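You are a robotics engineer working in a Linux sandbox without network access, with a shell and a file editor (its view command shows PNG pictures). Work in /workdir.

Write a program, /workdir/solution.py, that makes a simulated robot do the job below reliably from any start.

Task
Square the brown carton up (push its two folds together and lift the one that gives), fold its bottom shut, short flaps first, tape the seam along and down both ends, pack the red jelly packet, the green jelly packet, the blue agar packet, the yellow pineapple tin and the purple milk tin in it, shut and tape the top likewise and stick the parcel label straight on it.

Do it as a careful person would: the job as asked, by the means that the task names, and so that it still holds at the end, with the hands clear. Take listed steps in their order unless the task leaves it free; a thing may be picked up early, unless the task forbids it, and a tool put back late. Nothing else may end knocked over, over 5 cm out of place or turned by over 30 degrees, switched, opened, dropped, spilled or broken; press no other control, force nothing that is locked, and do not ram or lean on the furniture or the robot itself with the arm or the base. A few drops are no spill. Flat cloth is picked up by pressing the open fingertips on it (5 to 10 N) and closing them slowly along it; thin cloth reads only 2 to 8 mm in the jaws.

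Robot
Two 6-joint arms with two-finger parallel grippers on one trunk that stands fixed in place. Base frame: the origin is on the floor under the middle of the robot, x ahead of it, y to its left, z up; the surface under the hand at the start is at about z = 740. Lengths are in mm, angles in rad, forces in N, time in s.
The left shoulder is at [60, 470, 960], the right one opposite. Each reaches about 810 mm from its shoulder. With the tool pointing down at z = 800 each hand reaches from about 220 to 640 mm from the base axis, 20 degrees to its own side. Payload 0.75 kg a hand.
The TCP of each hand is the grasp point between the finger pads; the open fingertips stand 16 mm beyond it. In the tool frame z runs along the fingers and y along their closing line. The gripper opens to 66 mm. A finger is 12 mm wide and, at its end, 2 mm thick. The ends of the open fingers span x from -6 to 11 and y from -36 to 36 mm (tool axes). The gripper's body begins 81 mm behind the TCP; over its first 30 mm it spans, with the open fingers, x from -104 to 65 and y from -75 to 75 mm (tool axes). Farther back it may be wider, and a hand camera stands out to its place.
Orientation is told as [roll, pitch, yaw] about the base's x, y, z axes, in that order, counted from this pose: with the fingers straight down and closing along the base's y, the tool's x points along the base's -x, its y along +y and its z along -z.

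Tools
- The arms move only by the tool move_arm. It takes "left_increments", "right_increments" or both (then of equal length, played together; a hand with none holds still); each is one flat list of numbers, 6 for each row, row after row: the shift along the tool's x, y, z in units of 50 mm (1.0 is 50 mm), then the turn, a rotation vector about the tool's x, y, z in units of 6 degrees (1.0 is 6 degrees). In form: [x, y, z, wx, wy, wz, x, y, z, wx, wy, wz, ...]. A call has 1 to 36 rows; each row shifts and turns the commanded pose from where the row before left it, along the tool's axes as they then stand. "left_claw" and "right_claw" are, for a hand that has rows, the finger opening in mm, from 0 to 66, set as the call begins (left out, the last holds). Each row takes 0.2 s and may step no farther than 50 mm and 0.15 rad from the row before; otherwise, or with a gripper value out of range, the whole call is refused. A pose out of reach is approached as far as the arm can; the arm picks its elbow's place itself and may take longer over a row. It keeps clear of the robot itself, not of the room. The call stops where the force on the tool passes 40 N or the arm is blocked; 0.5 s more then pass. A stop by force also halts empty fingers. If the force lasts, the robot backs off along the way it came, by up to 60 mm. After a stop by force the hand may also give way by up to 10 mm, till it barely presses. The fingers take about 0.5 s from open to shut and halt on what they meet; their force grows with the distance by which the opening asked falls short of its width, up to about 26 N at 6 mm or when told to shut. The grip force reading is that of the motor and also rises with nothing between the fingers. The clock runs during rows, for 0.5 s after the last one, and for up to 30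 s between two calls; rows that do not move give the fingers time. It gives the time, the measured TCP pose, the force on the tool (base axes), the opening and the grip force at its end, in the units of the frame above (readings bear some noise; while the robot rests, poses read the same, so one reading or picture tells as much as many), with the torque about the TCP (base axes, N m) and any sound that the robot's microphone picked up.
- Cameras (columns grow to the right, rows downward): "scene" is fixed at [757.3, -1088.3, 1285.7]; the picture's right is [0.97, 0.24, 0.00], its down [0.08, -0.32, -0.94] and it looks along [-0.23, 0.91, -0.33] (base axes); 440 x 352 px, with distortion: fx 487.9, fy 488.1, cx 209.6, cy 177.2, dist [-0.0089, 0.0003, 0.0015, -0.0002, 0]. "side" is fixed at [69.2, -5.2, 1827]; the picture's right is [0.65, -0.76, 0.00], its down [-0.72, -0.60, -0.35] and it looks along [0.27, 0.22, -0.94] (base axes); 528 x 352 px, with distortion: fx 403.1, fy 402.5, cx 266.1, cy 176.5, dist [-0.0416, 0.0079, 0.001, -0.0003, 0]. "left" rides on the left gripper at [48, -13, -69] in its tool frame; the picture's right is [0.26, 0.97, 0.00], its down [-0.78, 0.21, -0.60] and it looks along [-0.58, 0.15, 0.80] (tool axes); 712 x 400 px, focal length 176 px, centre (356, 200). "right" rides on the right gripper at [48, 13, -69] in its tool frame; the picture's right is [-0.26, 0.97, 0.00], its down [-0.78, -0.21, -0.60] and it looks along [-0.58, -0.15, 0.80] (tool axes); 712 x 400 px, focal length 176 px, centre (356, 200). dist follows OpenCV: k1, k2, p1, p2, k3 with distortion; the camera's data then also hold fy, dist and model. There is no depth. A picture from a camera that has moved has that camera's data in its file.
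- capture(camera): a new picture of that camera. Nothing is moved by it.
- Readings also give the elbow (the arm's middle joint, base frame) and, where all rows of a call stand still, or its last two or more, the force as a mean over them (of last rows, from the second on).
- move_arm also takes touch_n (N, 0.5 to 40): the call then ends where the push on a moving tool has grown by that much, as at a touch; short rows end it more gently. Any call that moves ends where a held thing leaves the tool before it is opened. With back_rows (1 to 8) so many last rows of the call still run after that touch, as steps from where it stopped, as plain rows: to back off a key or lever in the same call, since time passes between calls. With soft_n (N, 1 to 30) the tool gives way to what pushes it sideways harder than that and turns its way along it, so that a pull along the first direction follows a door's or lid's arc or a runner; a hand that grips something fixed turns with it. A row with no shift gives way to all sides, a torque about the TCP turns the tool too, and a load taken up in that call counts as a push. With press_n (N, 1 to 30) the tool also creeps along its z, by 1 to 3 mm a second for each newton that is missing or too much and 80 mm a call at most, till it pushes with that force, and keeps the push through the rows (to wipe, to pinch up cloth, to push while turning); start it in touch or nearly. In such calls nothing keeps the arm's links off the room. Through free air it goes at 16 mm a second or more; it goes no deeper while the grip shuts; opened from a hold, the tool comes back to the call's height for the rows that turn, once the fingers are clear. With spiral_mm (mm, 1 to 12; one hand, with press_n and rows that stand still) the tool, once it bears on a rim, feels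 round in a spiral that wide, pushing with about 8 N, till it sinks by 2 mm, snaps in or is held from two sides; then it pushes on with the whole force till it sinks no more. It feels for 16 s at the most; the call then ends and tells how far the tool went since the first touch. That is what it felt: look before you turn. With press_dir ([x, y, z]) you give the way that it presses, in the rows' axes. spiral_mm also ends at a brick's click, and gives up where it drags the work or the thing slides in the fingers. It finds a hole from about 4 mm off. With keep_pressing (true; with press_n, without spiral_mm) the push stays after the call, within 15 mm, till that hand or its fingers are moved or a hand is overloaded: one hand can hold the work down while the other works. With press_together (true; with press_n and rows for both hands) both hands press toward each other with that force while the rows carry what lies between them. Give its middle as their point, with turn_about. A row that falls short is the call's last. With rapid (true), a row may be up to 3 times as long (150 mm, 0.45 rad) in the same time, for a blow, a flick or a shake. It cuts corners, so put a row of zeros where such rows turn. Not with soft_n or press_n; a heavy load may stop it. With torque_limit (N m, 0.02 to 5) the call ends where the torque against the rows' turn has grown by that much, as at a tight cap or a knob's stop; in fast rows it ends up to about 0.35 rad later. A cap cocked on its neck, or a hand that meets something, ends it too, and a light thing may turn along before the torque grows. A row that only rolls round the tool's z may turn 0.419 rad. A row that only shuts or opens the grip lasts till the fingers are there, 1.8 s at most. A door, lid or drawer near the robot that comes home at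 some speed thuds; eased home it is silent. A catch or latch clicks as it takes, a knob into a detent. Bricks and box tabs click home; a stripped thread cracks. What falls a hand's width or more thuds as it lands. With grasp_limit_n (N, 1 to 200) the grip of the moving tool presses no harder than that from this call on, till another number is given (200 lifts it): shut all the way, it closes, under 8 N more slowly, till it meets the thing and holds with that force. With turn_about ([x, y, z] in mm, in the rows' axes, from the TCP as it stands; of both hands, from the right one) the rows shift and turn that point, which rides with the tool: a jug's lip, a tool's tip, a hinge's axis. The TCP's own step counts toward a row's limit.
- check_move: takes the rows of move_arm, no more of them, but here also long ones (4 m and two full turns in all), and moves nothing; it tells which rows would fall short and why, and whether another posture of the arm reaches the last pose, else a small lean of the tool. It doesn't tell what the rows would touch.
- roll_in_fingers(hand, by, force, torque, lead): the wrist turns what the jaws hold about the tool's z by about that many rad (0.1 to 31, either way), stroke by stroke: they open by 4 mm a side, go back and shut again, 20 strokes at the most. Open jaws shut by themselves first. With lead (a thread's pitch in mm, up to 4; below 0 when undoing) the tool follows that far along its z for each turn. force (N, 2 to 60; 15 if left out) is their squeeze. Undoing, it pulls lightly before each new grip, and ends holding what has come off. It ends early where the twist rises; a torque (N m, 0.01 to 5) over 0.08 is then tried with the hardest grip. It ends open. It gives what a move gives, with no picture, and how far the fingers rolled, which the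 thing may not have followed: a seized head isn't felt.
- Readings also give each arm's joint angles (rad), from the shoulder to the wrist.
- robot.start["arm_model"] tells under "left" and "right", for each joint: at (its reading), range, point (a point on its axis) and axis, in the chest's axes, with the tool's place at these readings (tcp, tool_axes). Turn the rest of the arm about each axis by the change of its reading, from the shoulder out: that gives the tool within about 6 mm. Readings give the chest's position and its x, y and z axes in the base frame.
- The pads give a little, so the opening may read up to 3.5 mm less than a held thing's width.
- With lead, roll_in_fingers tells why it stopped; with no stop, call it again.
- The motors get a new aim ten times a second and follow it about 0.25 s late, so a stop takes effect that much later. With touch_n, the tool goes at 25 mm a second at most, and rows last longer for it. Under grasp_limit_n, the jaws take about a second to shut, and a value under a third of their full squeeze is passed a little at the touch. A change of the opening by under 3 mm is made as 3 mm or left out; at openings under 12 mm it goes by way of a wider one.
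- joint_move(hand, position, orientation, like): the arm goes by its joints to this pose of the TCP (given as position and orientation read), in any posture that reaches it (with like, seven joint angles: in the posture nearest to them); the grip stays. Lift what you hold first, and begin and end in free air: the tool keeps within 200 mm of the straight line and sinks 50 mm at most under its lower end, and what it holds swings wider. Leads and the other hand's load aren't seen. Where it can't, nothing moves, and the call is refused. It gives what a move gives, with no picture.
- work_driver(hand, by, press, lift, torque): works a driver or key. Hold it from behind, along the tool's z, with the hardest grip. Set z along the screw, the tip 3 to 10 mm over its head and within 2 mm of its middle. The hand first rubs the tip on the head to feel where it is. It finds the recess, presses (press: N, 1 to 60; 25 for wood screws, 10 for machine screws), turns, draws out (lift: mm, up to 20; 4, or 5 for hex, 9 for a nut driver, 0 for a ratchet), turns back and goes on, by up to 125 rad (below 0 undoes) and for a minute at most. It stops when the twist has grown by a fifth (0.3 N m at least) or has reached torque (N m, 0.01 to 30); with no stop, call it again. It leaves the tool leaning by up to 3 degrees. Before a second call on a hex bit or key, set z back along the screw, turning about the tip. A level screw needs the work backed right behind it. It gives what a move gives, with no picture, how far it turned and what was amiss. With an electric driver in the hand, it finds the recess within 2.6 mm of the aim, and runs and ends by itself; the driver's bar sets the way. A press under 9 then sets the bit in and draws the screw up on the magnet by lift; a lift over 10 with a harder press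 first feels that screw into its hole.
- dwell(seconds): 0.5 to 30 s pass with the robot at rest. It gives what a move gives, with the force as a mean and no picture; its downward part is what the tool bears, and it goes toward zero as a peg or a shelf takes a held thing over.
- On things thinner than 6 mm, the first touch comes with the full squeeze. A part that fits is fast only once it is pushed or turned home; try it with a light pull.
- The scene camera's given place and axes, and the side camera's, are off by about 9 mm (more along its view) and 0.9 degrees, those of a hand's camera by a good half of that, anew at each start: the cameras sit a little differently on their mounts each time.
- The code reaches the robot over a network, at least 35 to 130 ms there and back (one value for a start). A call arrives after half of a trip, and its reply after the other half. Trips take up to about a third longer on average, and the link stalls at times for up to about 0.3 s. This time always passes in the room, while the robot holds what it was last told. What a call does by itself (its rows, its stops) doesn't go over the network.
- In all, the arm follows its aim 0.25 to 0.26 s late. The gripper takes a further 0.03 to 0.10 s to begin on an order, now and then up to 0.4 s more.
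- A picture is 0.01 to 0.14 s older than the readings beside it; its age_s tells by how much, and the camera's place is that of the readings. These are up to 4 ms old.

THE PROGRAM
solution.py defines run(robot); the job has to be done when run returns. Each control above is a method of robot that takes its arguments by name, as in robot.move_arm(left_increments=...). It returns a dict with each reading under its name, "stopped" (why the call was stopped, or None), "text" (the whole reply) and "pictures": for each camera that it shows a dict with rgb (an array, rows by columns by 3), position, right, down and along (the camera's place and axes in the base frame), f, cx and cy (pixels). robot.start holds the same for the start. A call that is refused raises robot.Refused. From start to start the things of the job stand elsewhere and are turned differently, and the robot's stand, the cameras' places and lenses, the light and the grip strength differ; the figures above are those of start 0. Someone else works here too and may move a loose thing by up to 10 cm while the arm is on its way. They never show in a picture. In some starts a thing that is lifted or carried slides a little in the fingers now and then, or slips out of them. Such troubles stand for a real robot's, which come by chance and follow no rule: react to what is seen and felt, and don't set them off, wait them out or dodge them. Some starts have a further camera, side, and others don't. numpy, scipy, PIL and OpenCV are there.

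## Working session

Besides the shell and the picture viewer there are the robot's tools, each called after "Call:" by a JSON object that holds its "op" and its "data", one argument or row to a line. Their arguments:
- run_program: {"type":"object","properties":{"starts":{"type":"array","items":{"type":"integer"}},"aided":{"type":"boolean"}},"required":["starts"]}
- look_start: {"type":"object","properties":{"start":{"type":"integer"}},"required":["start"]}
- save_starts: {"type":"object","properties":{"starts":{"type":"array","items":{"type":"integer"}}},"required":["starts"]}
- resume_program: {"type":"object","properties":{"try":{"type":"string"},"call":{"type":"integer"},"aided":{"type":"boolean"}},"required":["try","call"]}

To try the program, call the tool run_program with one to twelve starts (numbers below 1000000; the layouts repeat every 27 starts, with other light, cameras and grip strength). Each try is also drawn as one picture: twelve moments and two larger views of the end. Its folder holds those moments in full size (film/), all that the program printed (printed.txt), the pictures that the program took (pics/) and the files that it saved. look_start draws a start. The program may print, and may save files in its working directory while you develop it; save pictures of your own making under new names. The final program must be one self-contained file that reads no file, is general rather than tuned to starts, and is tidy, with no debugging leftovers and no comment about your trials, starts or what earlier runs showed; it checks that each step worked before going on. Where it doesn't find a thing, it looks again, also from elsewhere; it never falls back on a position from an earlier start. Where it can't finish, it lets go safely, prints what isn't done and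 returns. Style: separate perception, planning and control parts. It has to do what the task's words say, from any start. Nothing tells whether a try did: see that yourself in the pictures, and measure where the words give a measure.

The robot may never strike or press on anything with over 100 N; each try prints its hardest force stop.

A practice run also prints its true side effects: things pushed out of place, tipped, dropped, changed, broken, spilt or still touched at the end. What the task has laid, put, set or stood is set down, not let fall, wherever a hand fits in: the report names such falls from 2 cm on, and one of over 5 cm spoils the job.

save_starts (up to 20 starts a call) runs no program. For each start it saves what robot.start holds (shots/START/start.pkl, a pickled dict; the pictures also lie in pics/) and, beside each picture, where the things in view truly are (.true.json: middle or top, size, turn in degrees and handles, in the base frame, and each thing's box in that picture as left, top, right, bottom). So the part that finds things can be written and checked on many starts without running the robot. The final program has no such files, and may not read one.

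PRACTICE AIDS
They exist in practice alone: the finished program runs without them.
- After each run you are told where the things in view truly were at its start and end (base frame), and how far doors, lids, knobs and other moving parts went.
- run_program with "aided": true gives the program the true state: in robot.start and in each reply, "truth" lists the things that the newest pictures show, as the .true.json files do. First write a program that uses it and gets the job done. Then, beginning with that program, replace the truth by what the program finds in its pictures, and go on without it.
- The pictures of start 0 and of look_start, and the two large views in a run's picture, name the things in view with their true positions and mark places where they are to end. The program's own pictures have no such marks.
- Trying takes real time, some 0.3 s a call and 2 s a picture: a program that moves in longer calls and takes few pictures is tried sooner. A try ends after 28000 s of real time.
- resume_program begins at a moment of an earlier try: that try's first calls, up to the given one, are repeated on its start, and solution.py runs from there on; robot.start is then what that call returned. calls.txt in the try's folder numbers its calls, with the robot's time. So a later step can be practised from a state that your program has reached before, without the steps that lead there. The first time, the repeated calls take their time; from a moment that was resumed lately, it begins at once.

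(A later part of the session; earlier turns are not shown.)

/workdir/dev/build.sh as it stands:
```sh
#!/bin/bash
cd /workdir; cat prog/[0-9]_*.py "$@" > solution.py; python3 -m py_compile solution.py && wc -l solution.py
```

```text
truly, parts that move: brown carton back bottom flap turns from 90 (shut) to 0 (open) degrees: 0 at the start, 0 to 90.5 on the way, 90 at the end; brown carton right bottom flap turns from 90 (shut) to 0 (open) degrees: -0 at the start, -2.5 to 172 on the way, 89.7 at the end; brown carton back wall turns from 90 (shut) to 0 (open) degrees: 178 at the start, 45 to 178 on the way, 92.6 at the end; brown carton front bottom flap turns from 90 (shut) to 0 (open) degrees: 0 at the start, 0 to 90.6 on the way, 90.1 at the end; brown carton left bottom flap turns from 90 (shut) to 0 (open) degrees: 0 at the start, -0.6 to 172 on the way, 89.7 at the end; brown carton back top flap turns from 90 (shut) to 0 (open) degrees: 0 at the start, -79.5 to 90.3 on the way, 90.3 at the end; brown carton left wall turns from 90 (shut) to 0 (open) degrees: 2 at the start, 2 to 135 on the way, 87.4 at the end; brown carton left top flap turns from 90 (shut) to 0 (open) degrees: 0 at the start, -75.7 to 117.1 on the way, 90 at the end
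The box is packed, taped and labelled.

start 1038: the program ran to its end; ended at 861 s after 366 calls; force stops 0; side effects: none; picture: runs/145_start1038/film.png
truly, at the start (base frame, mm): brown carton middle [483.0, 33.0, 742.0], turned -91.0 degrees; red jelly packet middle [393.0, 280.0, 755.0], turned -98.0 degrees; brown carton inside top [443.0, 34.0, 818.0], turned -91.0 degrees; green jelly packet middle [465.0, 260.0, 755.0], turned -90.0 degrees; blue agar packet middle [460.0, 370.0, 752.0], turned -89.0 degrees; yellow pineapple tin middle [370.0, 399.0, 758.0], turned -107.0 degrees; purple milk tin middle [435.0, -427.0, 757.0], turned -86.0 degrees; parcel label middle [596.0, 315.0, 815.0], turned -115.0 degrees; label feeder middle [620.0, 304.0, 777.0], turned -115.0 degrees; brown carton front bottom flap middle [399.0, 34.0, 742.0], turned to 0.0 degrees (shut 90.0, open 0.0); brown carton back bottom flap middle [397.0, -116.0, 751.0], turned to 0.0 degrees (shut 90.0, open 0.0); brown carton left bottom flap middle [403.0, 64.0, 748.0], turned to 0.0 degrees (shut 90.0, open 0.0); brown carton right bottom flap middle [401.0, -146.0, 744.0], turned to -0.0 degrees (shut 90.0, open 0.0); brown carton left wall middle [483.0, 63.0, 748.0], turned to 2.0 degrees (shut 90.0, open 0.0); brown carton back wall middle [481.0, -117.0, 751.0], turned to 178.0 degrees (shut 90.0, open 0.0); brown carton right wall middle [481.0, -147.0, 744.0], turned to 2.0 degrees (shut 90.0, open 0.0)
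truly, at the end (base frame, mm): brown carton middle [468.0, 68.0, 787.0], turned -51.0 degrees; red jelly packet middle [477.0, -8.0, 762.0], turned -53.0 degrees; brown carton inside top [409.0, 20.0, 748.0], turned -51.0 degrees; green jelly packet middle [419.0, -59.0, 762.0], turned -50.0 degrees; blue agar packet middle [346.0, 45.0, 759.0], turned -50.0 degrees; yellow pineapple tin middle [397.0, 92.0, 765.0], turned -78.0 degrees; purple milk tin middle [423.0, 38.0, 760.0], turned -74.0 degrees; parcel label middle [390.0, -2.0, 835.0], turned -142.0 degrees; red tape gun middle [496.0, -320.0, 769.0], turned 10.0 degrees; label feeder middle [620.0, 304.0, 777.0], turned -115.0 degrees; brown carton left top flap middle [369.0, 72.0, 829.0], turned to 90.0 degrees (shut 90.0, open 0.0); brown carton left wall middle [343.0, 100.0, 787.0], turned to 87.4 degrees (shut 90.0, open 0.0); brown carton front top flap middle [439.0, 44.0, 833.0], turned to 90.3 degrees (shut 90.0, open 0.0); brown carton right top flap middle [453.0, -37.0, 829.0], turned to 90.0 degrees (shut 90.0, open 0.0); brown carton right wall middle [478.0, -65.0, 787.0], turned to 87.4 degrees (shut 90.0, open 0.0); brown carton left bottom flap middle [369.0, 72.0, 745.0], turned to 89.7 degrees (shut 90.0, open 0.0)
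truly, parts that move: brown carton front bottom flap turns from 90 (shut) to 0 (open) degrees: 0 at the start, 0 to 90.5 on the way, 90.1 at the end; brown carton back bottom flap turns from 90 (shut) to 0 (open) degrees: 0 at the start, 0 to 90.6 on the way, 90 at the end; brown carton left bottom flap turns from 90 (shut) to 0 (open) degrees: 0 at the start, -0.6 to 172 on the way, 89.7 at the end; brown carton right bottom flap turns from 90 (shut) to 0 (open) degrees: -0 at the start, -0.9 to 172 on the way, 89.7 at the end; brown carton left wall turns from 90 (shut) to 0 (open) degrees: 2 at the start, 2 to 135 on the way, 87.4 at the end; brown carton back wall turns from 90 (shut) to 0 (open) degrees: 178 at the start, 45 to 178 on the way, 92.6 at the end; brown carton right wall turns from 90 (shut) to 0 (open) degrees: 2 at the start, 2 to 135 on the way, 87.4 at the end; brown carton back top flap turns from 90 (shut) to 0 (open) degrees: 0 at the start, -81.1 to 90.3 on the way, 90.3 at the end
The box is packed, taped and labelled.

start 1039: the program ran to its end; ended at 874 s after 362 calls; force stops 0; side effects: none; picture: runs/145_start1039/film.png
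truly, at the start (base frame, mm): red jelly packet middle [330.0, 400.0, 755.0], turned -103.0 degrees; brown carton inside top [401.0, 155.0, 818.0], turned -117.0 degrees; green jelly packet middle [414.0, 395.0, 755.0], turned -94.0 degrees; blue agar packet middle [437.0, 513.0, 752.0], turned -77.0 degrees; yellow pineapple tin middle [344.0, 551.0, 758.0], turned -109.0 degrees; purple milk tin middle [359.0, -288.0, 757.0], turned -69.0 degrees; parcel label middle [538.0, 421.0, 815.0], turned -88.0 degrees; brown carton back bottom flap middle [294.0, 41.0, 751.0], turned to 0.0 degrees (shut 90.0, open 0.0); brown carton right bottom flap middle [284.0, 12.0, 744.0], turned to -0.0 degrees (shut 90.0, open 0.0); brown carton back wall middle [369.0, 3.0, 751.0], turned to 178.0 degrees (shut 90.0, open 0.0); brown carton right wall middle [355.0, -24.0, 744.0], turned to 2.0 degrees (shut 90.0, open 0.0); brown carton back top flap middle [444.0, -35.0, 751.0], turned to 0.0 degrees (shut 90.0, open 0.0); brown carton right top flap middle [427.0, -60.0, 744.0], turned to -0.0 degrees (shut 90.0, open 0.0); brown carton front bottom flap middle [361.0, 174.0, 742.0], turned to 0.0 degrees (shut 90.0, open 0.0); brown carton left bottom flap middle [378.0, 200.0, 748.0], turned to 0.0 degrees (shut 90.0, open 0.0); brown carton left wall middle [450.0, 164.0, 748.0], turned to 2.0 degrees (shut 90.0, open 0.0)
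truly, at the end (base frame, mm): red jelly packet middle [468.0, -5.0, 762.0], turned -52.0 degrees; brown carton inside top [402.0, 19.0, 748.0], turned -51.0 degrees; green jelly packet middle [410.0, -52.0, 762.0], turned -51.0 degrees; blue agar packet middle [336.0, 47.0, 759.0], turned -48.0 degrees; yellow pineapple tin middle [390.0, 98.0, 765.0], turned -82.0 degrees; purple milk tin middle [417.0, 33.0, 760.0], turned -102.0 degrees; parcel label middle [383.0, 2.0, 835.0], turned -140.0 degrees; label feeder middle [564.0, 421.0, 777.0], turned -88.0 degrees; red tape gun middle [445.0, -184.0, 769.0], turned 7.0 degrees; brown carton left top flap middle [362.0, 70.0, 829.0], turned to 90.0 degrees (shut 90.0, open 0.0); brown carton left wall middle [336.0, 99.0, 787.0], turned to 87.4 degrees (shut 90.0, open 0.0); brown carton front top flap middle [432.0, 43.0, 833.0], turned to 90.3 degrees (shut 90.0, open 0.0); brown carton right top flap middle [446.0, -38.0, 829.0], turned to 90.0 degrees (shut 90.0, open 0.0); brown carton right wall middle [472.0, -66.0, 787.0], turned to 87.4 degrees (shut 90.0, open 0.0); brown carton back top flap middle [376.0, -11.0, 833.0], turned to 90.3 degrees (shut 90.0, open 0.0); brown carton left bottom flap middle [362.0, 70.0, 745.0], turned to 89.7 degrees (shut 90.0, open 0.0)
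truly, parts that move: brown carton back bottom flap turns from 90 (shut) to 0 (open) degrees: 0 at the start, 0 to 90.5 on the way, 90 at the end; brown carton right bottom flap turns from 90 (shut) to 0 (open) degrees: -0 at the start, -2 to 172 on the way, 89.7 at the end; brown carton back wall turns from 90 (shut) to 0 (open) degrees: 178 at the start, 45 to 178 on the way, 92.6 at the end; brown carton right wall turns from 90 (shut) to 0 (open) degrees: 2 at the start, 2 to 135 on the way, 87.4 at the end; brown carton back top flap turns from 90 (shut) to 0 (open) degrees: 0 at the start, -79.7 to 90.3 on the way, 90.3 at the end; brown carton right top flap turns from 90 (shut) to 0 (open) degrees: -0 at the start, -76.9 to 117 on the way, 90 at the end; brown carton front bottom flap turns from 90 (shut) to 0 (open) degrees: 0 at the start, 0 to 90.5 on the way, 90 at the end; brown carton left bottom flap turns from 90 (shut) to 0 (open) degrees: 0 at the start, -1.4 to 172 on the way, 89.7 at the end
The box is packed, taped and labelled.

start 1040: the program ran to its end; ended at 869 s after 363 calls; force stops 0; side effects: none; picture: runs/145_start1040/film.png
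truly, at the start (base frame, mm): red jelly packet middle [356.0, 375.0, 755.0], turned -89.0 degrees; brown carton inside top [464.0, 136.0, 818.0], turned -97.0 degrees; green jelly packet middle [440.0, 334.0, 755.0], turned -95.0 degrees; blue agar packet middle [464.0, 470.0, 752.0], turned -95.0 degrees; yellow pineapple tin middle [394.0, 461.0, 758.0], turned -103.0 degrees; purple milk tin middle [453.0, -332.0, 757.0], turned -107.0 degrees; parcel label middle [626.0, 399.0, 815.0], turned -99.0 degrees; brown carton back bottom flap middle [403.0, -7.0, 751.0], turned to 0.0 degrees (shut 90.0, open 0.0); brown carton right bottom flap middle [403.0, -38.0, 744.0], turned to -0.0 degrees (shut 90.0, open 0.0); brown carton front bottom flap middle [420.0, 141.0, 742.0], turned to 0.0 degrees (shut 90.0, open 0.0); brown carton back wall middle [486.0, -17.0, 751.0], turned to 178.0 degrees (shut 90.0, open 0.0); brown carton left bottom flap middle [427.0, 171.0, 748.0], turned to 0.0 degrees (shut 90.0, open 0.0); label feeder middle [652.0, 395.0, 777.0], turned -99.0 degrees; brown carton left wall middle [507.0, 162.0, 748.0], turned to 2.0 degrees (shut 90.0, open 0.0); brown carton back top flap middle [569.0, -27.0, 751.0], turned to 0.0 degrees (shut 90.0, open 0.0); brown carton left top flap middle [586.0, 153.0, 748.0], turned to 0.0 degrees (shut 90.0, open 0.0)
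truly, at the end (base frame, mm): red jelly packet middle [448.0, 4.0, 762.0], turned -53.0 degrees; brown carton inside top [383.0, 30.0, 748.0], turned -52.0 degrees; green jelly packet middle [389.0, -39.0, 762.0], turned -54.0 degrees; blue agar packet middle [320.0, 61.0, 759.0], turned -51.0 degrees; yellow pineapple tin middle [371.0, 102.0, 765.0], turned -76.0 degrees; purple milk tin middle [400.0, 47.0, 760.0], turned -114.0 degrees; parcel label middle [362.0, 10.0, 835.0], turned -143.0 degrees; red tape gun middle [494.0, -220.0, 769.0], turned 10.0 degrees; label feeder middle [652.0, 395.0, 777.0], turned -99.0 degrees; brown carton left top flap middle [344.0, 83.0, 829.0], turned to 90.0 degrees (shut 90.0, open 0.0); brown carton left wall middle [319.0, 112.0, 787.0], turned to 87.4 degrees (shut 90.0, open 0.0); brown carton front top flap middle [413.0, 54.0, 833.0], turned to 90.3 degrees (shut 90.0, open 0.0); brown carton right top flap middle [425.0, -28.0, 829.0], turned to 90.0 degrees (shut 90.0, open 0.0); brown carton right wall middle [450.0, -57.0, 787.0], turned to 87.4 degrees (shut 90.0, open 0.0); brown carton left bottom flap middle [344.0, 83.0, 745.0], turned to 89.7 degrees (shut 90.0, open 0.0); brown carton back top flap middle [356.0, 2.0, 833.0], turned to 90.3 degrees (shut 90.0, open 0.0)
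truly, parts that move: brown carton back bottom flap turns from 90 (shut) to 0 (open) degrees: 0 at the start, -1.5 to 90.5 on the way, 90 at the end; brown carton right bottom flap turns from 90 (shut) to 0 (open) degrees: -0 at the start, -1.8 to 172 on the way, 89.7 at the end; brown carton front bottom flap turns from 90 (shut) to 0 (open) degrees: 0 at the start, -1.4 to 90.5 on the way, 90 at the end; brown carton back wall turns from 90 (shut) to 0 (open) degrees: 178 at the start, 45 to 178 on the way, 92.6 at the end; brown carton left bottom flap turns from 90 (shut) to 0 (open) degrees: 0 at the start, -1.4 to 172 on the way, 89.7 at the end; brown carton left wall turns from 90 (shut) to 0 (open) degrees: 2 at the start, 2 to 135 on the way, 87.4 at the end; brown carton back top flap turns from 90 (shut) to 0 (open) degrees: 0 at the start, -79 to 90.3 on the way, 90.3 at the end; brown carton left top flap turns from 90 (shut) to 0 (open) degrees: 0 at the start, -72.1 to 117.3 on the way, 90 at the end
The box is packed, taped and labelled.

start 1041: the program ran to its end; ended at 934 s after 392 calls; force stops 0; side effects: none; picture: runs/145_start1041/film.png
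truly, at the start (base frame, mm): red jelly packet middle [324.0, 436.0, 755.0], turned -102.0 degrees; brown carton inside top [412.0, 205.0, 818.0], turned -124.0 degrees; green jelly packet middle [408.0, 388.0, 755.0], turned -86.0 degrees; blue agar packet middle [427.0, 555.0, 752.0], turned -81.0 degrees; yellow pineapple tin middle [338.0, 532.0, 758.0], turned -67.0 degrees; purple milk tin middle [359.0, -303.0, 757.0], turned -93.0 degrees; parcel label middle [524.0, 481.0, 815.0], turned -108.0 degrees; brown carton right bottom flap middle [278.0, 79.0, 744.0], turned to -0.0 degrees (shut 90.0, open 0.0); brown carton back bottom flap middle [291.0, 106.0, 751.0], turned to 0.0 degrees (shut 90.0, open 0.0); brown carton right wall middle [343.0, 34.0, 744.0], turned to 2.0 degrees (shut 90.0, open 0.0); brown carton back wall middle [361.0, 59.0, 751.0], turned to 178.0 degrees (shut 90.0, open 0.0); brown carton right top flap middle [410.0, -11.0, 744.0], turned to -0.0 degrees (shut 90.0, open 0.0); brown carton back top flap middle [430.0, 12.0, 751.0], turned to 0.0 degrees (shut 90.0, open 0.0); label feeder middle [549.0, 473.0, 777.0], turned -108.0 degrees; brown carton front bottom flap middle [376.0, 230.0, 742.0], turned to 0.0 degrees (shut 90.0, open 0.0); brown carton left bottom flap middle [396.0, 253.0, 748.0], turned to 0.0 degrees (shut 90.0, open 0.0)
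truly, at the end (base frame, mm): brown carton middle [449.0, 71.0, 787.0], turned -49.0 degrees; red jelly packet middle [457.0, -1.0, 762.0], turned -50.0 degrees; green jelly packet middle [399.0, -52.0, 762.0], turned -49.0 degrees; blue agar packet middle [327.0, 48.0, 759.0], turned -49.0 degrees; yellow pineapple tin middle [375.0, 96.0, 765.0], turned -41.0 degrees; purple milk tin middle [407.0, 41.0, 762.0], turned -77.0 degrees; parcel label middle [371.0, -1.0, 835.0], turned -139.0 degrees; label feeder middle [549.0, 473.0, 777.0], turned -108.0 degrees; red tape gun middle [445.0, -182.0, 769.0], turned 9.0 degrees; brown carton left top flap middle [349.0, 72.0, 829.0], turned to 90.0 degrees (shut 90.0, open 0.0); brown carton front top flap middle [420.0, 47.0, 833.0], turned to 90.3 degrees (shut 90.0, open 0.0); brown carton left wall middle [323.0, 100.0, 787.0], turned to 87.5 degrees (shut 90.0, open 0.0); brown carton right top flap middle [436.0, -34.0, 829.0], turned to 90.0 degrees (shut 90.0, open 0.0); brown carton right wall middle [462.0, -62.0, 787.0], turned to 87.5 degrees (shut 90.0, open 0.0); brown carton back top flap middle [365.0, -9.0, 833.0], turned to 90.3 degrees (shut 90.0, open 0.0); brown carton left bottom flap middle [349.0, 72.0, 745.0], turned to 89.7 degrees (shut 90.0, open 0.0)
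truly, parts that move: brown carton right bottom flap turns from 90 (shut) to 0 (open) degrees: -0 at the start, -2.6 to 172 on the way, 89.7 at the end; brown carton back bottom flap turns from 90 (shut) to 0 (open) degrees: 0 at the start, 0 to 90.6 on the way, 90 at the end; brown carton right wall turns from 90 (shut) to 0 (open) degrees: 2 at the start, 2 to 135 on the way, 87.5 at the end; brown carton back wall turns from 90 (shut) to 0 (open) degrees: 178 at the start, 45 to 178 on the way, 92.5 at the end; brown carton right top flap turns from 90 (shut) to 0 (open) degrees: -0 at the start, -76.7 to 113.7 on the way, 90 at the end; brown carton back top flap turns from 90 (shut) to 0 (open) degrees: 0 at the start, -79.3 to 90.3 on the way, 90.3 at the end; brown carton front bottom flap turns from 90 (shut) to 0 (open) degrees: 0 at the start, 0 to 90.5 on the way, 90.1 at the end; brown carton left bottom flap turns from 90 (shut) to 0 (open) degrees: 0 at the start, -1.3 to 172 on the way, 89.7 at the end
The box is packed, taped and labelled.
```

```bash
cd /workdir && ls runs | tail -15 && ls runs/145_start1032 && cat runs/145_start1032/printed.txt && wc -l prog/*.py && cat dev/go.sh
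```

```text
140_start1025
141_start1025
142_start1025
143_start1025
144_start1025
145_start1032
145_start1033
145_start1034
145_start1035
145_start1036
145_start1037
145_start1038
145_start1039
145_start1040
145_start1041
calls.txt
film
film.png
pics
printed.txt
solution.py
Could not fold its bottom shut: the long flaps do not fold.
Not done: fold its bottom shut; tape the bottom; turn the box over; pack the goods; fold the top shut; tape the top; put the tape gun back; stick the label on.
   179 prog/0_base.py
   790 prog/1_see.py
   726 prog/2_plan.py
   167 prog/3_control.py
   723 prog/4_job.py
  2585 total
#!/bin/bash
# go.sh "last stage or list" "peek stages" [experiment file]: resumes by itself from the matching saved state
cd /workdir
cat > /tmp/go.py <<Q
PEEK = set('$2'.split()); WATCH = '$WATCH'.split()
ALL = 'survey park_gun square stand_up fold_bottom tape1 turn_box fill fold_top tape2 return_gun stick_label'.split()
STAGES = '$1'.split()
if len(STAGES) == 1 and STAGES[0] in ALL: STAGES = ALL[:ALL.index(STAGES[0]) + 1]
def variant():
    n = int(open('/tmp/variant').read()); open('/tmp/variant', 'w').write(str(n + 1)); log('variant', n); return n
$([ -n "$3" ] && cat $3)
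def run(robot): develop(robot, STAGES)
Q
echo ${V:-0} > /tmp/variant
dev/build.sh dev/harness.py /tmp/go.py
```

```bash
cd /workdir && cat prog/4_job.py
```

```text
# ======================================================================================
# The job
# ======================================================================================

GENTLE, LIGHT, FIRM = 10, 12, 200
BUMP = 20
TRIES = 3
FLAT = 8
UPRIGHT, SPLAYED, AJAR, SHUT = (0,) * 4, (-45,) * 4, (55, 85, 55, 85), (90,) * 4
HALF_FOLDED = [(near, short, far, short) for short in (75, -45) for near, far in product((55, 0, -45), repeat=2)]


class Job:
    """The steps, each of which looks before it acts and checks what it did."""

    def __init__(self, robot):
        self.calibration = Calibration()
        self.arms = Arms(robot, self.calibration)
        self.carton = self.box = self.label = self.gun = self.gun_home = self.gun_place = self.hold = None
        self.shear, self.flaps, self.flipped, self.gun_astray = 2.0, UPRIGHT, False, False
        self.goods, self.views, self.set_down = {}, [], None

    def steps(self):
        return (('find the things', self.survey), ('lay the tape gun ready', self.park_gun),
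                ('square the carton up', self.square), ('stand it up', self.stand_up),
                ('fold its bottom shut', self.fold_bottom), ('tape the bottom', self.tape),
                ('turn the box over', self.turn_box), ('pack the goods', self.fill),
                ('fold the top shut', self.fold_top), ('tape the top', self.tape),
                ('put the tape gun back', self.return_gun), ('stick the label on', self.stick_label))

    # ---- Trying and letting go ---------------------------------------------------------

    def repeat(self, failure, act, done, tries=TRIES):
        """Call act(number) till done() tells that it has worked, and give what that told."""
        for number in range(tries):
            try:
                act(number)
            except Mishap:
                self.let_go()
            result = done()
            if result:
                return result
        raise Trouble(failure)

    def let_go(self):
        """Set down what a hand still holds, open both and lift them clear."""
        arms = self.arms
        for _ in range(TRIES):
            with suppress(Mishap):
                if self.set_down:
                    self.set_down()
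                break
        self.set_down = None
        for hand in HANDS:
            arms.carry(hand)
        with suppress(Mishap):
            arms.stay(HANDS, 4, claw=OPEN)
        for hand in sorted(HANDS, key=lambda h: -arms.pose(h).p[2]):
            with suppress(Mishap):
                arms.move({hand: getting_clear(hand, arms.goal(hand), 260)}, step=15)
            with suppress(Mishap):
                arms.jump(hand, for_hand(hand, REST))

    # ---- Looking -----------------------------------------------------------------------

    def look(self, ways, height=0):
        self.arms.travel(ways, height, claw=OPEN)
        self.views = [self.arms.view(hand) for hand in ways]
        return self.views

    def sweep(self, postures, height=0, hands=HANDS):
        """Pictures from the hands in a series of postures."""
        return [view for n, q in enumerate(postures)
                for view in self.look({hand: at_joints(hand, q) for hand in hands}, 0 if n else height)]

    def search(self, find, glances, height, tries=len(GLANCES)):
        """Look from one place after another till find(views) gives something."""
        for number in range(tries):
            with suppress(Mishap):
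                found = find(self.look(glances(number), height))
                if found:
                    return found
        return None

    def follow_up(self, find, glances, spot, height):
        """Look at a thing from close by till it is seen where it was expected; None if it is lost."""
        for _ in range(TRIES):
            expected, spot = spot, self.search(lambda views: find(views, spot), lambda n: glances(spot, n), height)
            if not spot or spot.distance(expected) < 20:
                return spot
        return None

    def survey(self):
        def act(number):
            postures = [q + vec(-0.12 * number, 0, 0, 0, 0, 0) for q in SURVEY]
            for hand in HANDS:
                self.arms.jump(hand, for_hand(hand, postures[0]))
            views = self.sweep(postures)
            self.carton = calibrate(views, self.calibration)
            self.gun = likeliest(views, sought_gun(False))
            self.label = likeliest(views, sought_label())
            self.goods = {good: likeliest(views, sought_good(good), self.gun if good.kind == 'red' else None)
                          for good in GOODS}
            self.arms.rest(*HANDS)

        def likeliest(views, sought, avoid=None):
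            return next(iter(sought.guess(views, avoid=avoid)), None)

        def done():
            return all((self.carton, self.gun, self.label, *self.goods.values()))
        self.repeat('not all of them are to be seen', act, done)

    # ---- The tape gun on the table -----------------------------------------------------

    def see_gun(self):
        def find(views, spot):
            found = find_gun(views, spot, self.flipped)
            if found:
                self.flipped = found[1]
            return found and found[0]

        def glances(spot, number):
            handle = spot.at(95 if self.flipped else -75, 0, GUN_AXIS)
            return {'right': glance(handle, aim(spot.yaw, 0), (0, 0, 90), number)}
        found = not self.gun_astray and self.follow_up(find, glances, self.gun, 200)
        if found:
            self.gun = found
        else:
            self.seek_gun()

    def seek_gun(self):
        """Look for the gun from high up; one that stands on its roll is tipped onto its side."""
        self.gun_astray = True
        for swing in (0, 0.15, -0.2) * 2:
            with suppress(Mishap):
                postures = [q + vec(swing, 0, 0, 0, 0, 0) for q in LOOKOUTS]
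                lie, pose = find_fallen_gun(self.sweep(postures, 290, ['right']))
                if lie and lie.flat:
                    self.gun, self.flipped = Spot(*pose[1][:2], wrap(heading(pose[0][:, 1]) - 90)), lie.flipped
                    return
                if lie:
                    self.tip_gun_over(gun_tipping(*pose, self.gun_place or self.gun))
        raise Trouble('the tape gun cannot be found lying flat')

    def tip_gun_over(self, ways):
        arms = self.arms
        arms.travel({'right': ways[0]}, 290, claw=56)
        arms.move({'right': ways[1]}, step=5, touch=BUMP)
        arms.stay(['right'], 7, claw=0, grip=FIRM)
        arms.move({'right': ways[2:-1]}, step=10)
        arms.stay(['right'], 4, claw=56)
        arms.move({'right': ways[-1]}, step=12)

    def check_gun(self):
        if not 15 < self.arms.gap('right') < 27:
            raise Mishap('the fingers do not hold the tape gun')

    def gun_lies(self, flipped, spot, distance):
        return self.flipped == flipped and self.gun.is_near(spot, distance, 18)

    def grasp_gun(self, ways):
        """Take the handle lightly, so that the gun can swing in the fingers."""
        self.arms.travel({'right': ways[0]}, 290 if self.gun_astray else 0, claw=52)
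        self.arms.move({'right': ways[1:]}, step=10)
        self.gun_astray = True
        self.arms.stay(['right'], 9, claw=0, grip=LIGHT)
        self.check_gun()
        self.arms.carry('right', Load(GUN_WEIGHT / 3))

    def lower_gun(self, laying, spot, flipped, rescue=False):
        """Feel for the table with the roller, let the gun swing down and let go of it.

        laying(slid) gives the ways for a gun that has slid so far through the fingers.
        """
        arms, touch, slid = self.arms, raised(laying(0)[0], 7 if flipped else 0), 0
        self.check_gun()
        if rescue:
            arms.move({'left': getting_clear('left', arms.goal('left'), 290)}, step=15)
            arms.move({'right': over_the_top('right', arms.goal('right'), raised(touch, 105), 390)}, step=20)
        else:
            arms.move({'right': raised(touch, 50)}, step=20)
        try:
            arms.move({'right': touch}, step=5, touch=BUMP)
        except Stopped:
            self.check_gun()
            slid = np.clip((arms.pose('right').p[2] - touch.p[2]) / sin(65), 0, 85)
        arms.carry('right', Load(GUN_WEIGHT / 3))
        arms.move({'right': laying(slid)[1:]}, step=15, claw=0, grip=LIGHT)
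        self.check_gun()
        self.gun, self.flipped, self.set_down, self.gun_astray = spot, flipped, None, False
        arms.carry('right')
        arms.stay(['right'], 4, claw=55)
        arms.shift('right', Z * 60)

    def turn_gun_over(self, flipped, target):
        """Turn the gun end over end till it lies at target, flipped or not."""
        def act(number):
            over = not self.flipped
            approach, raising, leaving = gun_picking(for_the_wrist(self.gun), self.flipped)
            lay_down = partial(self.lower_gun, partial(gun_laying, target, over), target, over)
            self.grasp_gun(approach)
            arms.move({'right': raising}, step=15)
            arms.stay(['right'], 3, claw=0, grip=FIRM)
            arms.carry('right', Load(GUN_WEIGHT))
            self.set_down = partial(lay_down, rescue=True)
            arms.move({'right': leaving}, step=20)
            lay_down()

        def done():
            self.see_gun()
            return self.gun_lies(flipped, target, 28)
        arms = self.arms
        self.repeat('the tape gun cannot be turned over', act, done, 2 * TRIES)

    def ready_gun(self):
        self.see_gun()
        if not self.gun_lies(True, self.gun_place, 60):
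            self.turn_gun_over(True, self.gun_place)

    def park_gun(self):
        self.see_gun()
        self.gun_home, self.gun_place = self.gun, gun_park(self.goods.values())
        self.turn_gun_over(True, self.gun_place)
        self.arms.rest('right')

    def return_gun(self):
        self.arms.rest('left')
        self.see_gun()
        self.turn_gun_over(False, gun_return(self.gun_home))
        self.arms.rest('right')

    # ---- Setting the carton up ---------------------------------------------------------

    def see_lying(self):
        middle = self.carton.shifted(u=WIDTH / 2 * cos(self.shear))
        top = 40 + 0.8 * WIDTH * sin(self.shear)
        found = self.search(lambda views: find_lying(views, self.carton, self.shear),
                            lambda n: box_glance(middle, top, n), 260)
        if not found:
            raise Trouble('the carton is not to be found')
        self.carton, self.shear = found.spot, found.values[3]

    def bring_carton(self):
        """Drag the flat carton to where both arms reach its folds."""
        def act(number):
            arms.travel(pressing_flat(self.carton, 40), 160, claw=40)
            arms.move(pressing_flat(self.carton, 10, -4 * Z), step=8, hold=1)
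            arms.move(dragging(self.carton, place), step=10, spin=3)
            self.carton = place
            arms.move({hand: [replace(way, push=-2 * Z), raised(way, 40)]
                       for hand, way in pressing_flat(place, 10).items()}, step=12)

        def done():
            self.see_lying()
            return self.carton.is_near(place, 20, 8)
        arms, place = self.arms, squaring_place(self.goods.values())
        if not done():
            self.repeat('the carton cannot be brought within reach', act, done, TRIES + 1)

    def corner(self, hand):
        posture = self.arms.pose(hand)
        return posture.p + posture.R @ CORNER

    def span(self):
        return np.linalg.norm(self.corner('left') - self.corner('right'))

    def take_folds(self, poke):
        """Fingertips jam when they slide on the table, so the left hand hovers as it closes up."""
        arms, upright = self.arms, (3, poke[1])
        for apart in (12, 19):
            beside = flat_folds(self.carton, upright, 0, apart=apart, down=1)
            arms.travel({hand: raised(way, 30) for hand, way in beside.items()}, 160, claw=56)
            arms.move(beside, step=8, hold=1)
            if all(arms.pose(hand).p[2] < beside[hand].p[2] + 6 for hand in HANDS):
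                break
        hover = arms.pose('left').p[2] - beside['left'].p[2] + 2.5
        stop = self.carton.local(self.corner('right'))[0]
        spot = self.carton.shifted(u=stop - LENGTH / 2 - WIDTH)
        pushing = flat_folds(spot, upright, 5)['left']
        arms.move({'left': [raised(beside['left'], hover + 1), replace(pushing, p=pushing.p + Z * hover)]},
                  step=5, hold=2)
        fold = spot.shifted(u=spot.local(self.corner('left'))[0] + LENGTH / 2)
        landed = flat_folds(fold, poke, 0, apart=2, down=1)['left']
        arms.move({'left': [raised(landed, hover + 2), landed]}, step=5, spin=4, hold=1)
        self.carton = spot.toward(fold, 0.5)
        arms.move(flat_folds(self.carton, poke, 8, down=1), hold=2)

    def break_open(self, poke):
        """Push the flat carton's folds together and lift the right one till it gives."""
        self.take_folds(poke)
        arms, spot = self.arms, self.carton
        near = self.carton = replace(spot, x=385)
        arms.move(both([flat_folds(spot.toward(near, k), poke, 8, k) for k in (0.1, 0.4, 0.7, 1)]), step=10, hold=1)
        flat = self.span()
        for squeeze in range(11, 30, 2):
            arms.move(flat_folds(near, poke, squeeze, 1), hold=1)
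            if self.span() < flat - 8:
                self.shear = 45
                return
        arms.move(both([flat_folds(near, poke, 7, k) for k in (1, 0.6, 0.3, 0)]), step=10)
        arms.move(flat_folds(near, poke, 0, apart=14), step=8)
        raise Mishap('the fold does not give')

    def take_open_folds(self):
        beside = open_folds(self.carton, self.shear, 0, 0, 12)
        self.arms.travel({hand: raised(way, 30) for hand, way in beside.items()}, 200, claw=56)
        self.arms.move(beside, step=8)

    def square(self):
        def act(number):
            if self.shear < FLAT:
                self.bring_carton()
            for hand in HANDS:
                arms.carry(hand, Load(contact=CORNER))
            if self.shear < FLAT:
                self.break_open(POKES[number % len(POKES)])
            else:
                self.take_open_folds()
            arms.move(pushing_open(self.carton, self.shear), step=7)
            arms.move(overbending(self.carton, place, self.shear), step=8, hold=3)
            arms.move(letting_out(place), step=8)
            self.carton, self.shear = place, 80
            for hand in HANDS:
                arms.carry(hand)

        def done():
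            self.see_lying()
            return self.shear > 55
        arms, place = self.arms, tube_place(self.goods.values(), self.label)
        self.repeat('the carton does not open', act, done, 2 * TRIES)

    def pinch_flaps(self):
        self.arms.stay(HANDS, 7, claw=0, grip=LIGHT)
        if min(map(self.arms.gap, HANDS)) < BOARD / 3:
            raise Mishap('the fingers missed a flap')
< truncated lines 338-397 >
...l(in_corners(box.spot, 130, 32), CARRYING, claw=4)
                arms.move(sliding(box.spot, WORK), step=7)
            else:
                ways = shifting(box, WORK)
                arms.travel(ways[0], box.top + 120, claw=OPEN)
                arms.move(both(ways[1:]), step=8)
            self.box = replace(box, spot=WORK)

        def done():
            self.see_box(flaps, kind=kind)
            return self.box.spot.is_near(WORK, distance, angle)
        arms = self.arms
        if not self.box.spot.is_near(WORK, distance, angle):
            self.repeat('the box cannot be brought to the work place', act, done)

    def fold_bottom(self):
        def short_flaps(number):
            self.centre_box(self.flaps if number else UPRIGHT)
            arms.travel(firsts(self.box.straddling(OVER_SHORT_FLAP)), 255, claw=OPEN)
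            arms.move(self.box.straddling(SHORT_FLAP_IN), step=12)
            arms.stay(HANDS, 11, claw=0, grip=LIGHT)
            arms.stay(HANDS, 4, claw=50)
            arms.move(self.box.straddling(OFF_SHORT_FLAP), step=15)

        def short_flaps_down():
            self.see_box(*((0, right, 0, left) for right in (90, 10) for left in (90, 10)))
            return min(self.flaps[1::2]) > 74

        def long_flaps(number):
            self.centre_box(self.flaps, 30, 8)
            outside = {hand: outside_long(self.box, hand, 100, 56) for hand in HANDS}
            arms.travel(firsts(outside), 270, claw=4)
            arms.move(outside, step=15)
            arms.move({hand: folding_long(self.box, hand, 0) for hand in HANDS}, step=7)
            self.let_long_flaps_go()
        arms = self.arms
        self.repeat('the short flaps do not stay down', short_flaps, short_flaps_down)
        self.repeat('the long flaps do not fold', long_flaps, self.long_flaps_folded)

    def let_long_flaps_go(self):
        self.arms.wait(5)
        self.arms.move({hand: off_long(self.box, hand) for hand in HANDS}, step=10)

    def long_flaps_folded(self):
        self.see_box(AJAR, *HALF_FOLDED)
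        return min(self.flaps[::2]) > 38 and min(self.flaps[1::2]) > 45

    # ---- Taping ------------------------------------------------------------------------

    def take_gun(self):
        """Pick the gun up and see how it lies in the fingers."""
        arms = self.arms
        self.ready_gun()
        self.grasp_gun(to_handle(self.gun, True, TAPE_GRIP))
        taking = gun_taking(self.gun)
        arms.move({'right': taking[1:-1]}, step=15)
        arms.stay(['right'], 3, claw=0, grip=FIRM)
        arms.move({'right': taking[-1]}, step=15)
        arms.carry('right', Load(GUN_WEIGHT, GUN_MIDDLE))
        self.set_down = partial(self.put_gun_down, rescue=True)
        arms.move({'right': [raised(taking[-1], 40), gun_upright(self.gun), SHOWING_GUN]}, step=20, hold=1)
        self.hold = self.search(lambda views: find_hold(views, arms.pose('right')), gun_glance, 290, TRIES)
        self.check_gun()
        if not self.hold or not fit_to_tape(self.hold):
            raise Mishap('the gun lies badly in the fingers')
        arms.carry('right', Load(GUN_WEIGHT, GUN_MIDDLE, self.hold.roller))

    def put_gun_down(self, rescue=False):
        self.lower_gun(lambda slid: gun_taking(self.gun_place, slid)[::-1], self.gun_place, True, rescue)

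    def draw_tape(self, number):
        def roll(states, **options):
            arms.move({'right': rolling(box, self.hold, states)}, **options)
        arms, box = self.arms, self.box
        onto_first_end, up_first_end = on_first_end(arms.grip('right'), number)
        arms.travel({'left': landing(box)[0]}, box.top + 100, claw=OPEN)
        arms.move({'left': landing(box)[1:]}, step=6, spin=3.5)
        roll(to_first_end(box))
        roll(onto_first_end, step=5, hold=3)
        swing = swing_after(arms.lag('right') @ box.spot.U)
        roll(up_first_end, step=6)
        self.hold = self.hold.swung(swing)
        roll(OVER_FIRST_EDGE, step=6)
        roll(ONTO_SEAM, step=4, hold=2)
        roll(SEAM_START, step=7)
        arms.move({'left': making_way(box)}, step=10)
        roll(ALONG_SEAM, step=7)
        arms.move({'left': steadying(box)[:2]}, step=15)
        arms.move({'left': steadying(box)[2:]}, step=4)
        roll(DOWN_SECOND_END, step=5)
        roll(CUTTING, step=5, spin=3)
        roll(OFF_SECOND_END, step=15)
        arms.move({'left': steadying(box)[1::-1]}, step=12)

    def tape(self):
        def act(number):
            kind = 'taped card' if number else 'card'
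            self.centre_box(self.flaps, 35, 8, kind)
            self.take_gun()
            self.see_box(self.flaps, kind=kind, hands=['left'])
            self.draw_tape(number)
            self.arms.move({'right': gun_upright(self.gun_place)}, step=20)
            self.put_gun_down()

        def done():
            if self.gun_astray:
                self.ready_gun()
            self.see_box(SHUT, AJAR, kind='taped card')
            box, views = self.box, self.views

            def taped(more):
                views.extend(more)
                return seam_is_taped(views, box.spot, box.top) and ends_are_taped(views, box.spot, box.top)
            shut = np.mean(self.flaps[::2]) > 66
            return shut and self.search(taped, lambda n: end_glances(box, n), box.top + 45, 2)
        self.repeat('the tape does not hold', act, done, 2 * TRIES)

    # ---- Turning the box over and filling it -------------------------------------------

    def turn_box(self):
        def act(number):
            spot = self.box.spot
            ways = to_corners(spot)
            arms.travel(ways[0], 240, claw=OPEN)
            arms.move(both(ways[1:4]), spin=8)
            arms.move(both(ways[4:]), step=10)
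            arms.move(by_corners(spot, STANDING, 0, 35, squeeze=12), hold=2)
            arms.move(turning_over(spot, WORK))
            self.box = replace(self.box, spot=turned_over(WORK))
            arms.move(by_corners(WORK, SITTING - 2, 180, -35, squeeze=12), step=5)
            arms.move(both(off_corners(WORK)[:2]), step=7)
            arms.move(off_corners(WORK)[2])

        def done():
            """The outline is the same either way up, but the tape shows only on the shut side."""
            self.box = Box(self.box.spot, SITTING)
            self.see_box(UPRIGHT, kind='taped card')
            return not shows_tape(self.views, self.box.spot, STANDING + SITTING)
        arms = self.arms
        self.repeat('the box does not turn over', act, done)
        self.centre_box(UPRIGHT)

    def bend_out(self, long, start=20):
        ways = splaying(self.box, long, start)
        self.arms.travel(firsts(ways), 200, claw=4)
        self.arms.move({hand: w[1:-1] for hand, w in ways.items()}, step=8, hold=5)
        self.arms.move({hand: w[-1] for hand, w in ways.items()}, step=15)

    def splay(self):
        def act(number):
            self.bend_out(long=False)
            self.bend_out(long=True)

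        def done():
            self.see_box(SPLAYED)
            return max(self.flaps) < -20
        self.repeat('the flaps do not stay out of the way', act, done)

    def see_good(self, good, astray):
        """Update its spot and give it as it lies; if it may have tumbled, look from high up first."""
        def glances(spot, number):
            way = picking(good, spot, [])
            return {nearer_hand(spot): glance(way.p, way.R, (0, 0, 85), number)}
        for number in range(TRIES):
            lying, spot = good, self.goods[good]
            if astray or number:
                lying, spot = find_fallen_good(self.sweep(LOOKOUTS, 290), good, self.gun)
            if lying == good:
                spot = self.follow_up(lambda views, near: find_good(views, good, near), glances, spot, CARRYING)
            if spot:
                self.goods[good] = spot
                return lying
        raise Trouble(f'the {good.name} is not to be found')

    def pack(self, good):
        def act(number):
            nonlocal lying, released
            released = False
            self.centre_box(SPLAYED, 30, 9)
            lying = self.see_good(good, number > 0)
            spot = self.goods[good]
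            hand = nearer_hand(spot)
            others = {other: place for other, place in self.goods.items() if other != good}
            way = picking(lying, spot, obstacles(others, self.label, self.gun, self.box))
            middle = way.R.T @ (spot.at(height=lying.height / 2) - way.p) * (1, 0, 1)
            arms.travel({hand: drawn_back(way, 55)}, 120 if lying == good else CARRYING, claw=opening_for(lying))
            arms.move({hand: way}, step=5, touch=BUMP)
            arms.stay([hand], 8, claw=0, grip=GENTLE)
            check_hold(hand)
            arms.carry(hand, Load(1))
            self.set_down = lambda: carry(hand, way)
            arms.move({hand: lifting(hand, way)}, step=30)
            self.see_box(SPLAYED, hands=[other for other in HANDS if other != hand], afar=True)
            if not self.box.spot.is_near(WORK, 45, 14):
                raise Mishap('the box has moved')
            carry(hand, packing(self.box, lying, middle))
            released = True

        def carry(hand, way):
            check_hold(hand)
            arms.move({hand: over_the_top(hand, arms.goal(hand), raised(way, 50), CARRYING)}, step=30, spin=7)
            arms.move({hand: way}, step=10)
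            self.set_down = None
            arms.carry(hand)
            held = arms.gap(hand)
            arms.stay([hand], 3, claw=min(max(held, lying.width) + 6, OPEN))
            if arms.gap(hand) < held + 2:
                raise Mishap('the fingers do not open')
            arms.move({hand: [drawn_back(way, 30), highest(hand, way, 190)]}, step=20)

        def check_hold(hand):
            if not -6 < arms.gap(hand) - lying.width < 9:
                raise Mishap(f'the fingers do not hold the {good.name}')

        def done():
            """It shows in the box, or it was held till the fingers opened in a box that has stayed put."""
            before = self.box.spot
            self.see_box(SPLAYED, hands=[nearer_hand(self.goods[good])])
            spot = self.box.spot
            return shows_in_box(self.views, lying, spot) or released and (spot.is_near(before, 15, 8) or self.search(
                lambda views: shows_in_box(views, lying, spot), lambda n: box_glance(spot, 150, n), 195))
        arms, lying, released = self.arms, good, False
        self.repeat(f'the {good.name} cannot be packed', act, done, 2 * TRIES)
        del self.goods[good]

    def fill(self):
        self.splay()
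        for good in GOODS:
            self.pack(good)

    def hold_short_flaps(self):
        """They spring back, so the right hand stays on them."""
        arms, box = self.arms, self.box
        short = folding_short(box)
        arms.travel(firsts(short), 210, claw=4)
        arms.move({hand: ways[1] for hand, ways in short.items()})
        arms.move({hand: ways[2:] for hand, ways in short.items()}, step=10, hold=10)
        arms.move(off_short(box), step=15)
        arms.move({'right': bridging(box)[:2]}, claw=OPEN)
        arms.move({'right': bridging(box)[2:]}, step=8)

    def hold_far_flap(self):
        """A long flap that meets a short one's edge stops the hand, or pushes the box away."""
        arms = self.arms
        half_way, down = holding_far_long(self.box)
        arms.move({'left': to_far_long(self.box)}, step=20)
        before = arms.view('right')
        arms.move({'left': half_way}, step=8)
        if np.linalg.norm(arms.lag('left')) > 16 or has_slid(before, arms.view('right')):
            raise Mishap('a long flap jams')
        arms.move({'left': down}, step=8)

    def fold_top(self):
        def act(number):
            if number:
                self.centre_box(self.flaps, 26, 6)
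                self.bend_out(long=True, start=36)
                self.see_box(*HALF_FOLDED)
            self.hold_short_flaps()
            self.hold_far_flap()
            arms.move({'right': off_bridge(self.box)}, step=15)
            arms.move({'right': outside_long(self.box, 'right', 165, 20)[1]}, claw=4)
            arms.move({'right': folding_long(self.box, 'right', -60)}, step=8)
            self.let_long_flaps_go()
        arms = self.arms
        self.see_box(SPLAYED)
        self.centre_box(SPLAYED, 26, 6)
        self.repeat('the flaps do not fold', act, self.long_flaps_folded, TRIES + 1)

    # ---- The label ---------------------------------------------------------------------

    def see_label(self):
        def glances(spot, number):
            return {'left': glance(spot.at(height=FEEDER), aim(spot.yaw, 30), (0, 0, 90), number)}
        for _ in range(TRIES):
            found = self.follow_up(sought_label().find, glances, self.label, 220)
            if found:
                self.label = found
                return
            self.label = next(iter(sought_label().guess(self.sweep(LOOKOUTS, 290))), self.label)
        raise Trouble('the label is not to be found')

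    def stick_label(self):
        def act(number):
            box = self.box
            self.see_label()
            peel, lay = peeling(self.label), laying_label(box)
            arms.travel({'left': peel[0]}, 170, claw=24)
            arms.move({'left': peel[1]}, step=8)
            arms.stay(['left'], 8, claw=0, grip=FIRM)
            arms.move({'left': peel[2:]}, step=7)
            arms.move({'left': lay[0], 'right': ready_to_dab(box)}, claw={'right': 44})
            arms.move({'left': lay[1:5]}, step=5)
            arms.move({'right': raised(dabbing(box, 28)[0], 45)})
            arms.move({'right': dabbing(box, 28)}, step=5)
            arms.move({'left': lay[5]}, claw=12, hold=3)
            arms.move({'left': lay[6:]}, step=8)
            arms.move({'right': dabbing(box, -28)}, step=5)
            arms.shift('right', 100 * Z)

        def stuck():
            box = self.box
            sought = sought_label(box.top, range(-90, 90, 6))
            return self.search(lambda views: sought.find(views, box.spot),
                               lambda n: {'right': box_glance(box.spot, box.top, n)['right']}, box.top + 100, TRIES)
        arms = self.arms
        self.see_box(SHUT, kind='taped card')
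        self.centre_box(SHUT, 35, 8, 'taped card')
        arms.rest('right')
        label = self.repeat('the label is not on the box', act, stuck)
        arms.rest(*HANDS)
        if abs(wrap(label.yaw - self.box.spot.yaw, 0, 180)) > 10:
            raise Trouble('the label sticks askew')


def run(robot):
    job = Job(robot)
    steps = job.steps()
    for number, (name, step) in enumerate(steps):
        try:
            step()
        except (Trouble, ArithmeticError, ValueError) as trouble:
            job.let_go()
            print(f'Could not {name}: {trouble}.')
            print('Not done:', '; '.join(name for name, _ in steps[number:]) + '.')
            return
    print('The box is packed, taped and labelled.')
```

```bash
cd /workdir && sed -n 335,400p prog/4_job.py
```

```text
        self.arms.stay(HANDS, 7, claw=0, grip=LIGHT)
        if min(map(self.arms.gap, HANDS)) < BOARD / 3:
            raise Mishap('the fingers missed a flap')

    def stand_up(self):
        def act(number):
            if number:
                self.see_lying()
                if self.shear < 55:
                    self.square()
            tube = self.carton.shifted(u=WIDTH / 2 * cos(self.shear))
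            ways = to_lying_flaps(tube)
            arms.travel(ways[0], 260, claw=40)
            arms.move(both(ways[1:-1]))
            arms.move(ways[-1], step=10)
            self.pinch_flaps()
            arms.move(tumbling(tube, STOOD_UP), step=15)
            arms.move(pinch(STOOD_UP, STANDING - 2, tilt=-25), step=5)
            arms.stay(HANDS, 4, claw=20)
            self.box = Box(STOOD_UP, STANDING)
            self.carry_box()
        arms, self.box = self.arms, Box(STOOD_UP, STANDING)
        self.repeat('the carton does not stand', act, lambda: self.sees_box(UPRIGHT))

    # ---- The opened box ----------------------------------------------------------------

    def sees_box(self, *looks, kind='card', hands=HANDS, afar=False):
        """Look for the box, its upper flaps at about one of these sets of angles; update its place and theirs."""
        box = self.box
        top = box.top + FLAP * max(0, cos(np.abs(looks[0]).min()))

        def glances(number):
            ways = box_glance(box.spot, top, number, afar)
            return {hand: ways[hand] for hand in hands}
        found = self.search(lambda views: find_box(views, box.spot, box.middle, looks, kind), glances, top + 45)
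        if found:
            self.box, self.flaps = replace(box, spot=found.spot), tuple(found.values[4:])
        return bool(found)

    def see_box(self, *looks, **options):
        if not self.sees_box(*looks, **options):
            raise Trouble('the box is not to be found')

    def carry_box(self):
        """The fingers stand open astride the upright short flaps: take the box to the work place."""
        arms, start, middle = self.arms, self.box.spot, self.box.middle
        arms.move(pinch(start, middle))
        self.pinch_flaps()
        arms.move(carrying(start, WORK, middle), step=10)
        self.box = Box(WORK, middle)
        arms.move(pinch(WORK, middle - 2), step=5)
        arms.stay(HANDS, 4, claw=30)
        arms.move(pinch(WORK, middle, beyond=45))

    def centre_box(self, flaps, distance=18, angle=6, kind='card'):
        """Bring the box back to the work place if it has strayed from it."""
        def act(number):
            box = self.box
            if flaps == UPRIGHT:
                arms.travel(pinch(box.spot, box.middle, beyond=50), box.top + 120, claw=44)
                self.carry_box()
            elif flaps == SPLAYED:
                arms.travel(in_corners(box.spot, 130, 32), CARRYING, claw=4)
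                arms.move(sliding(box.spot, WORK), step=7)
            else:
                ways = shifting(box, WORK)
```

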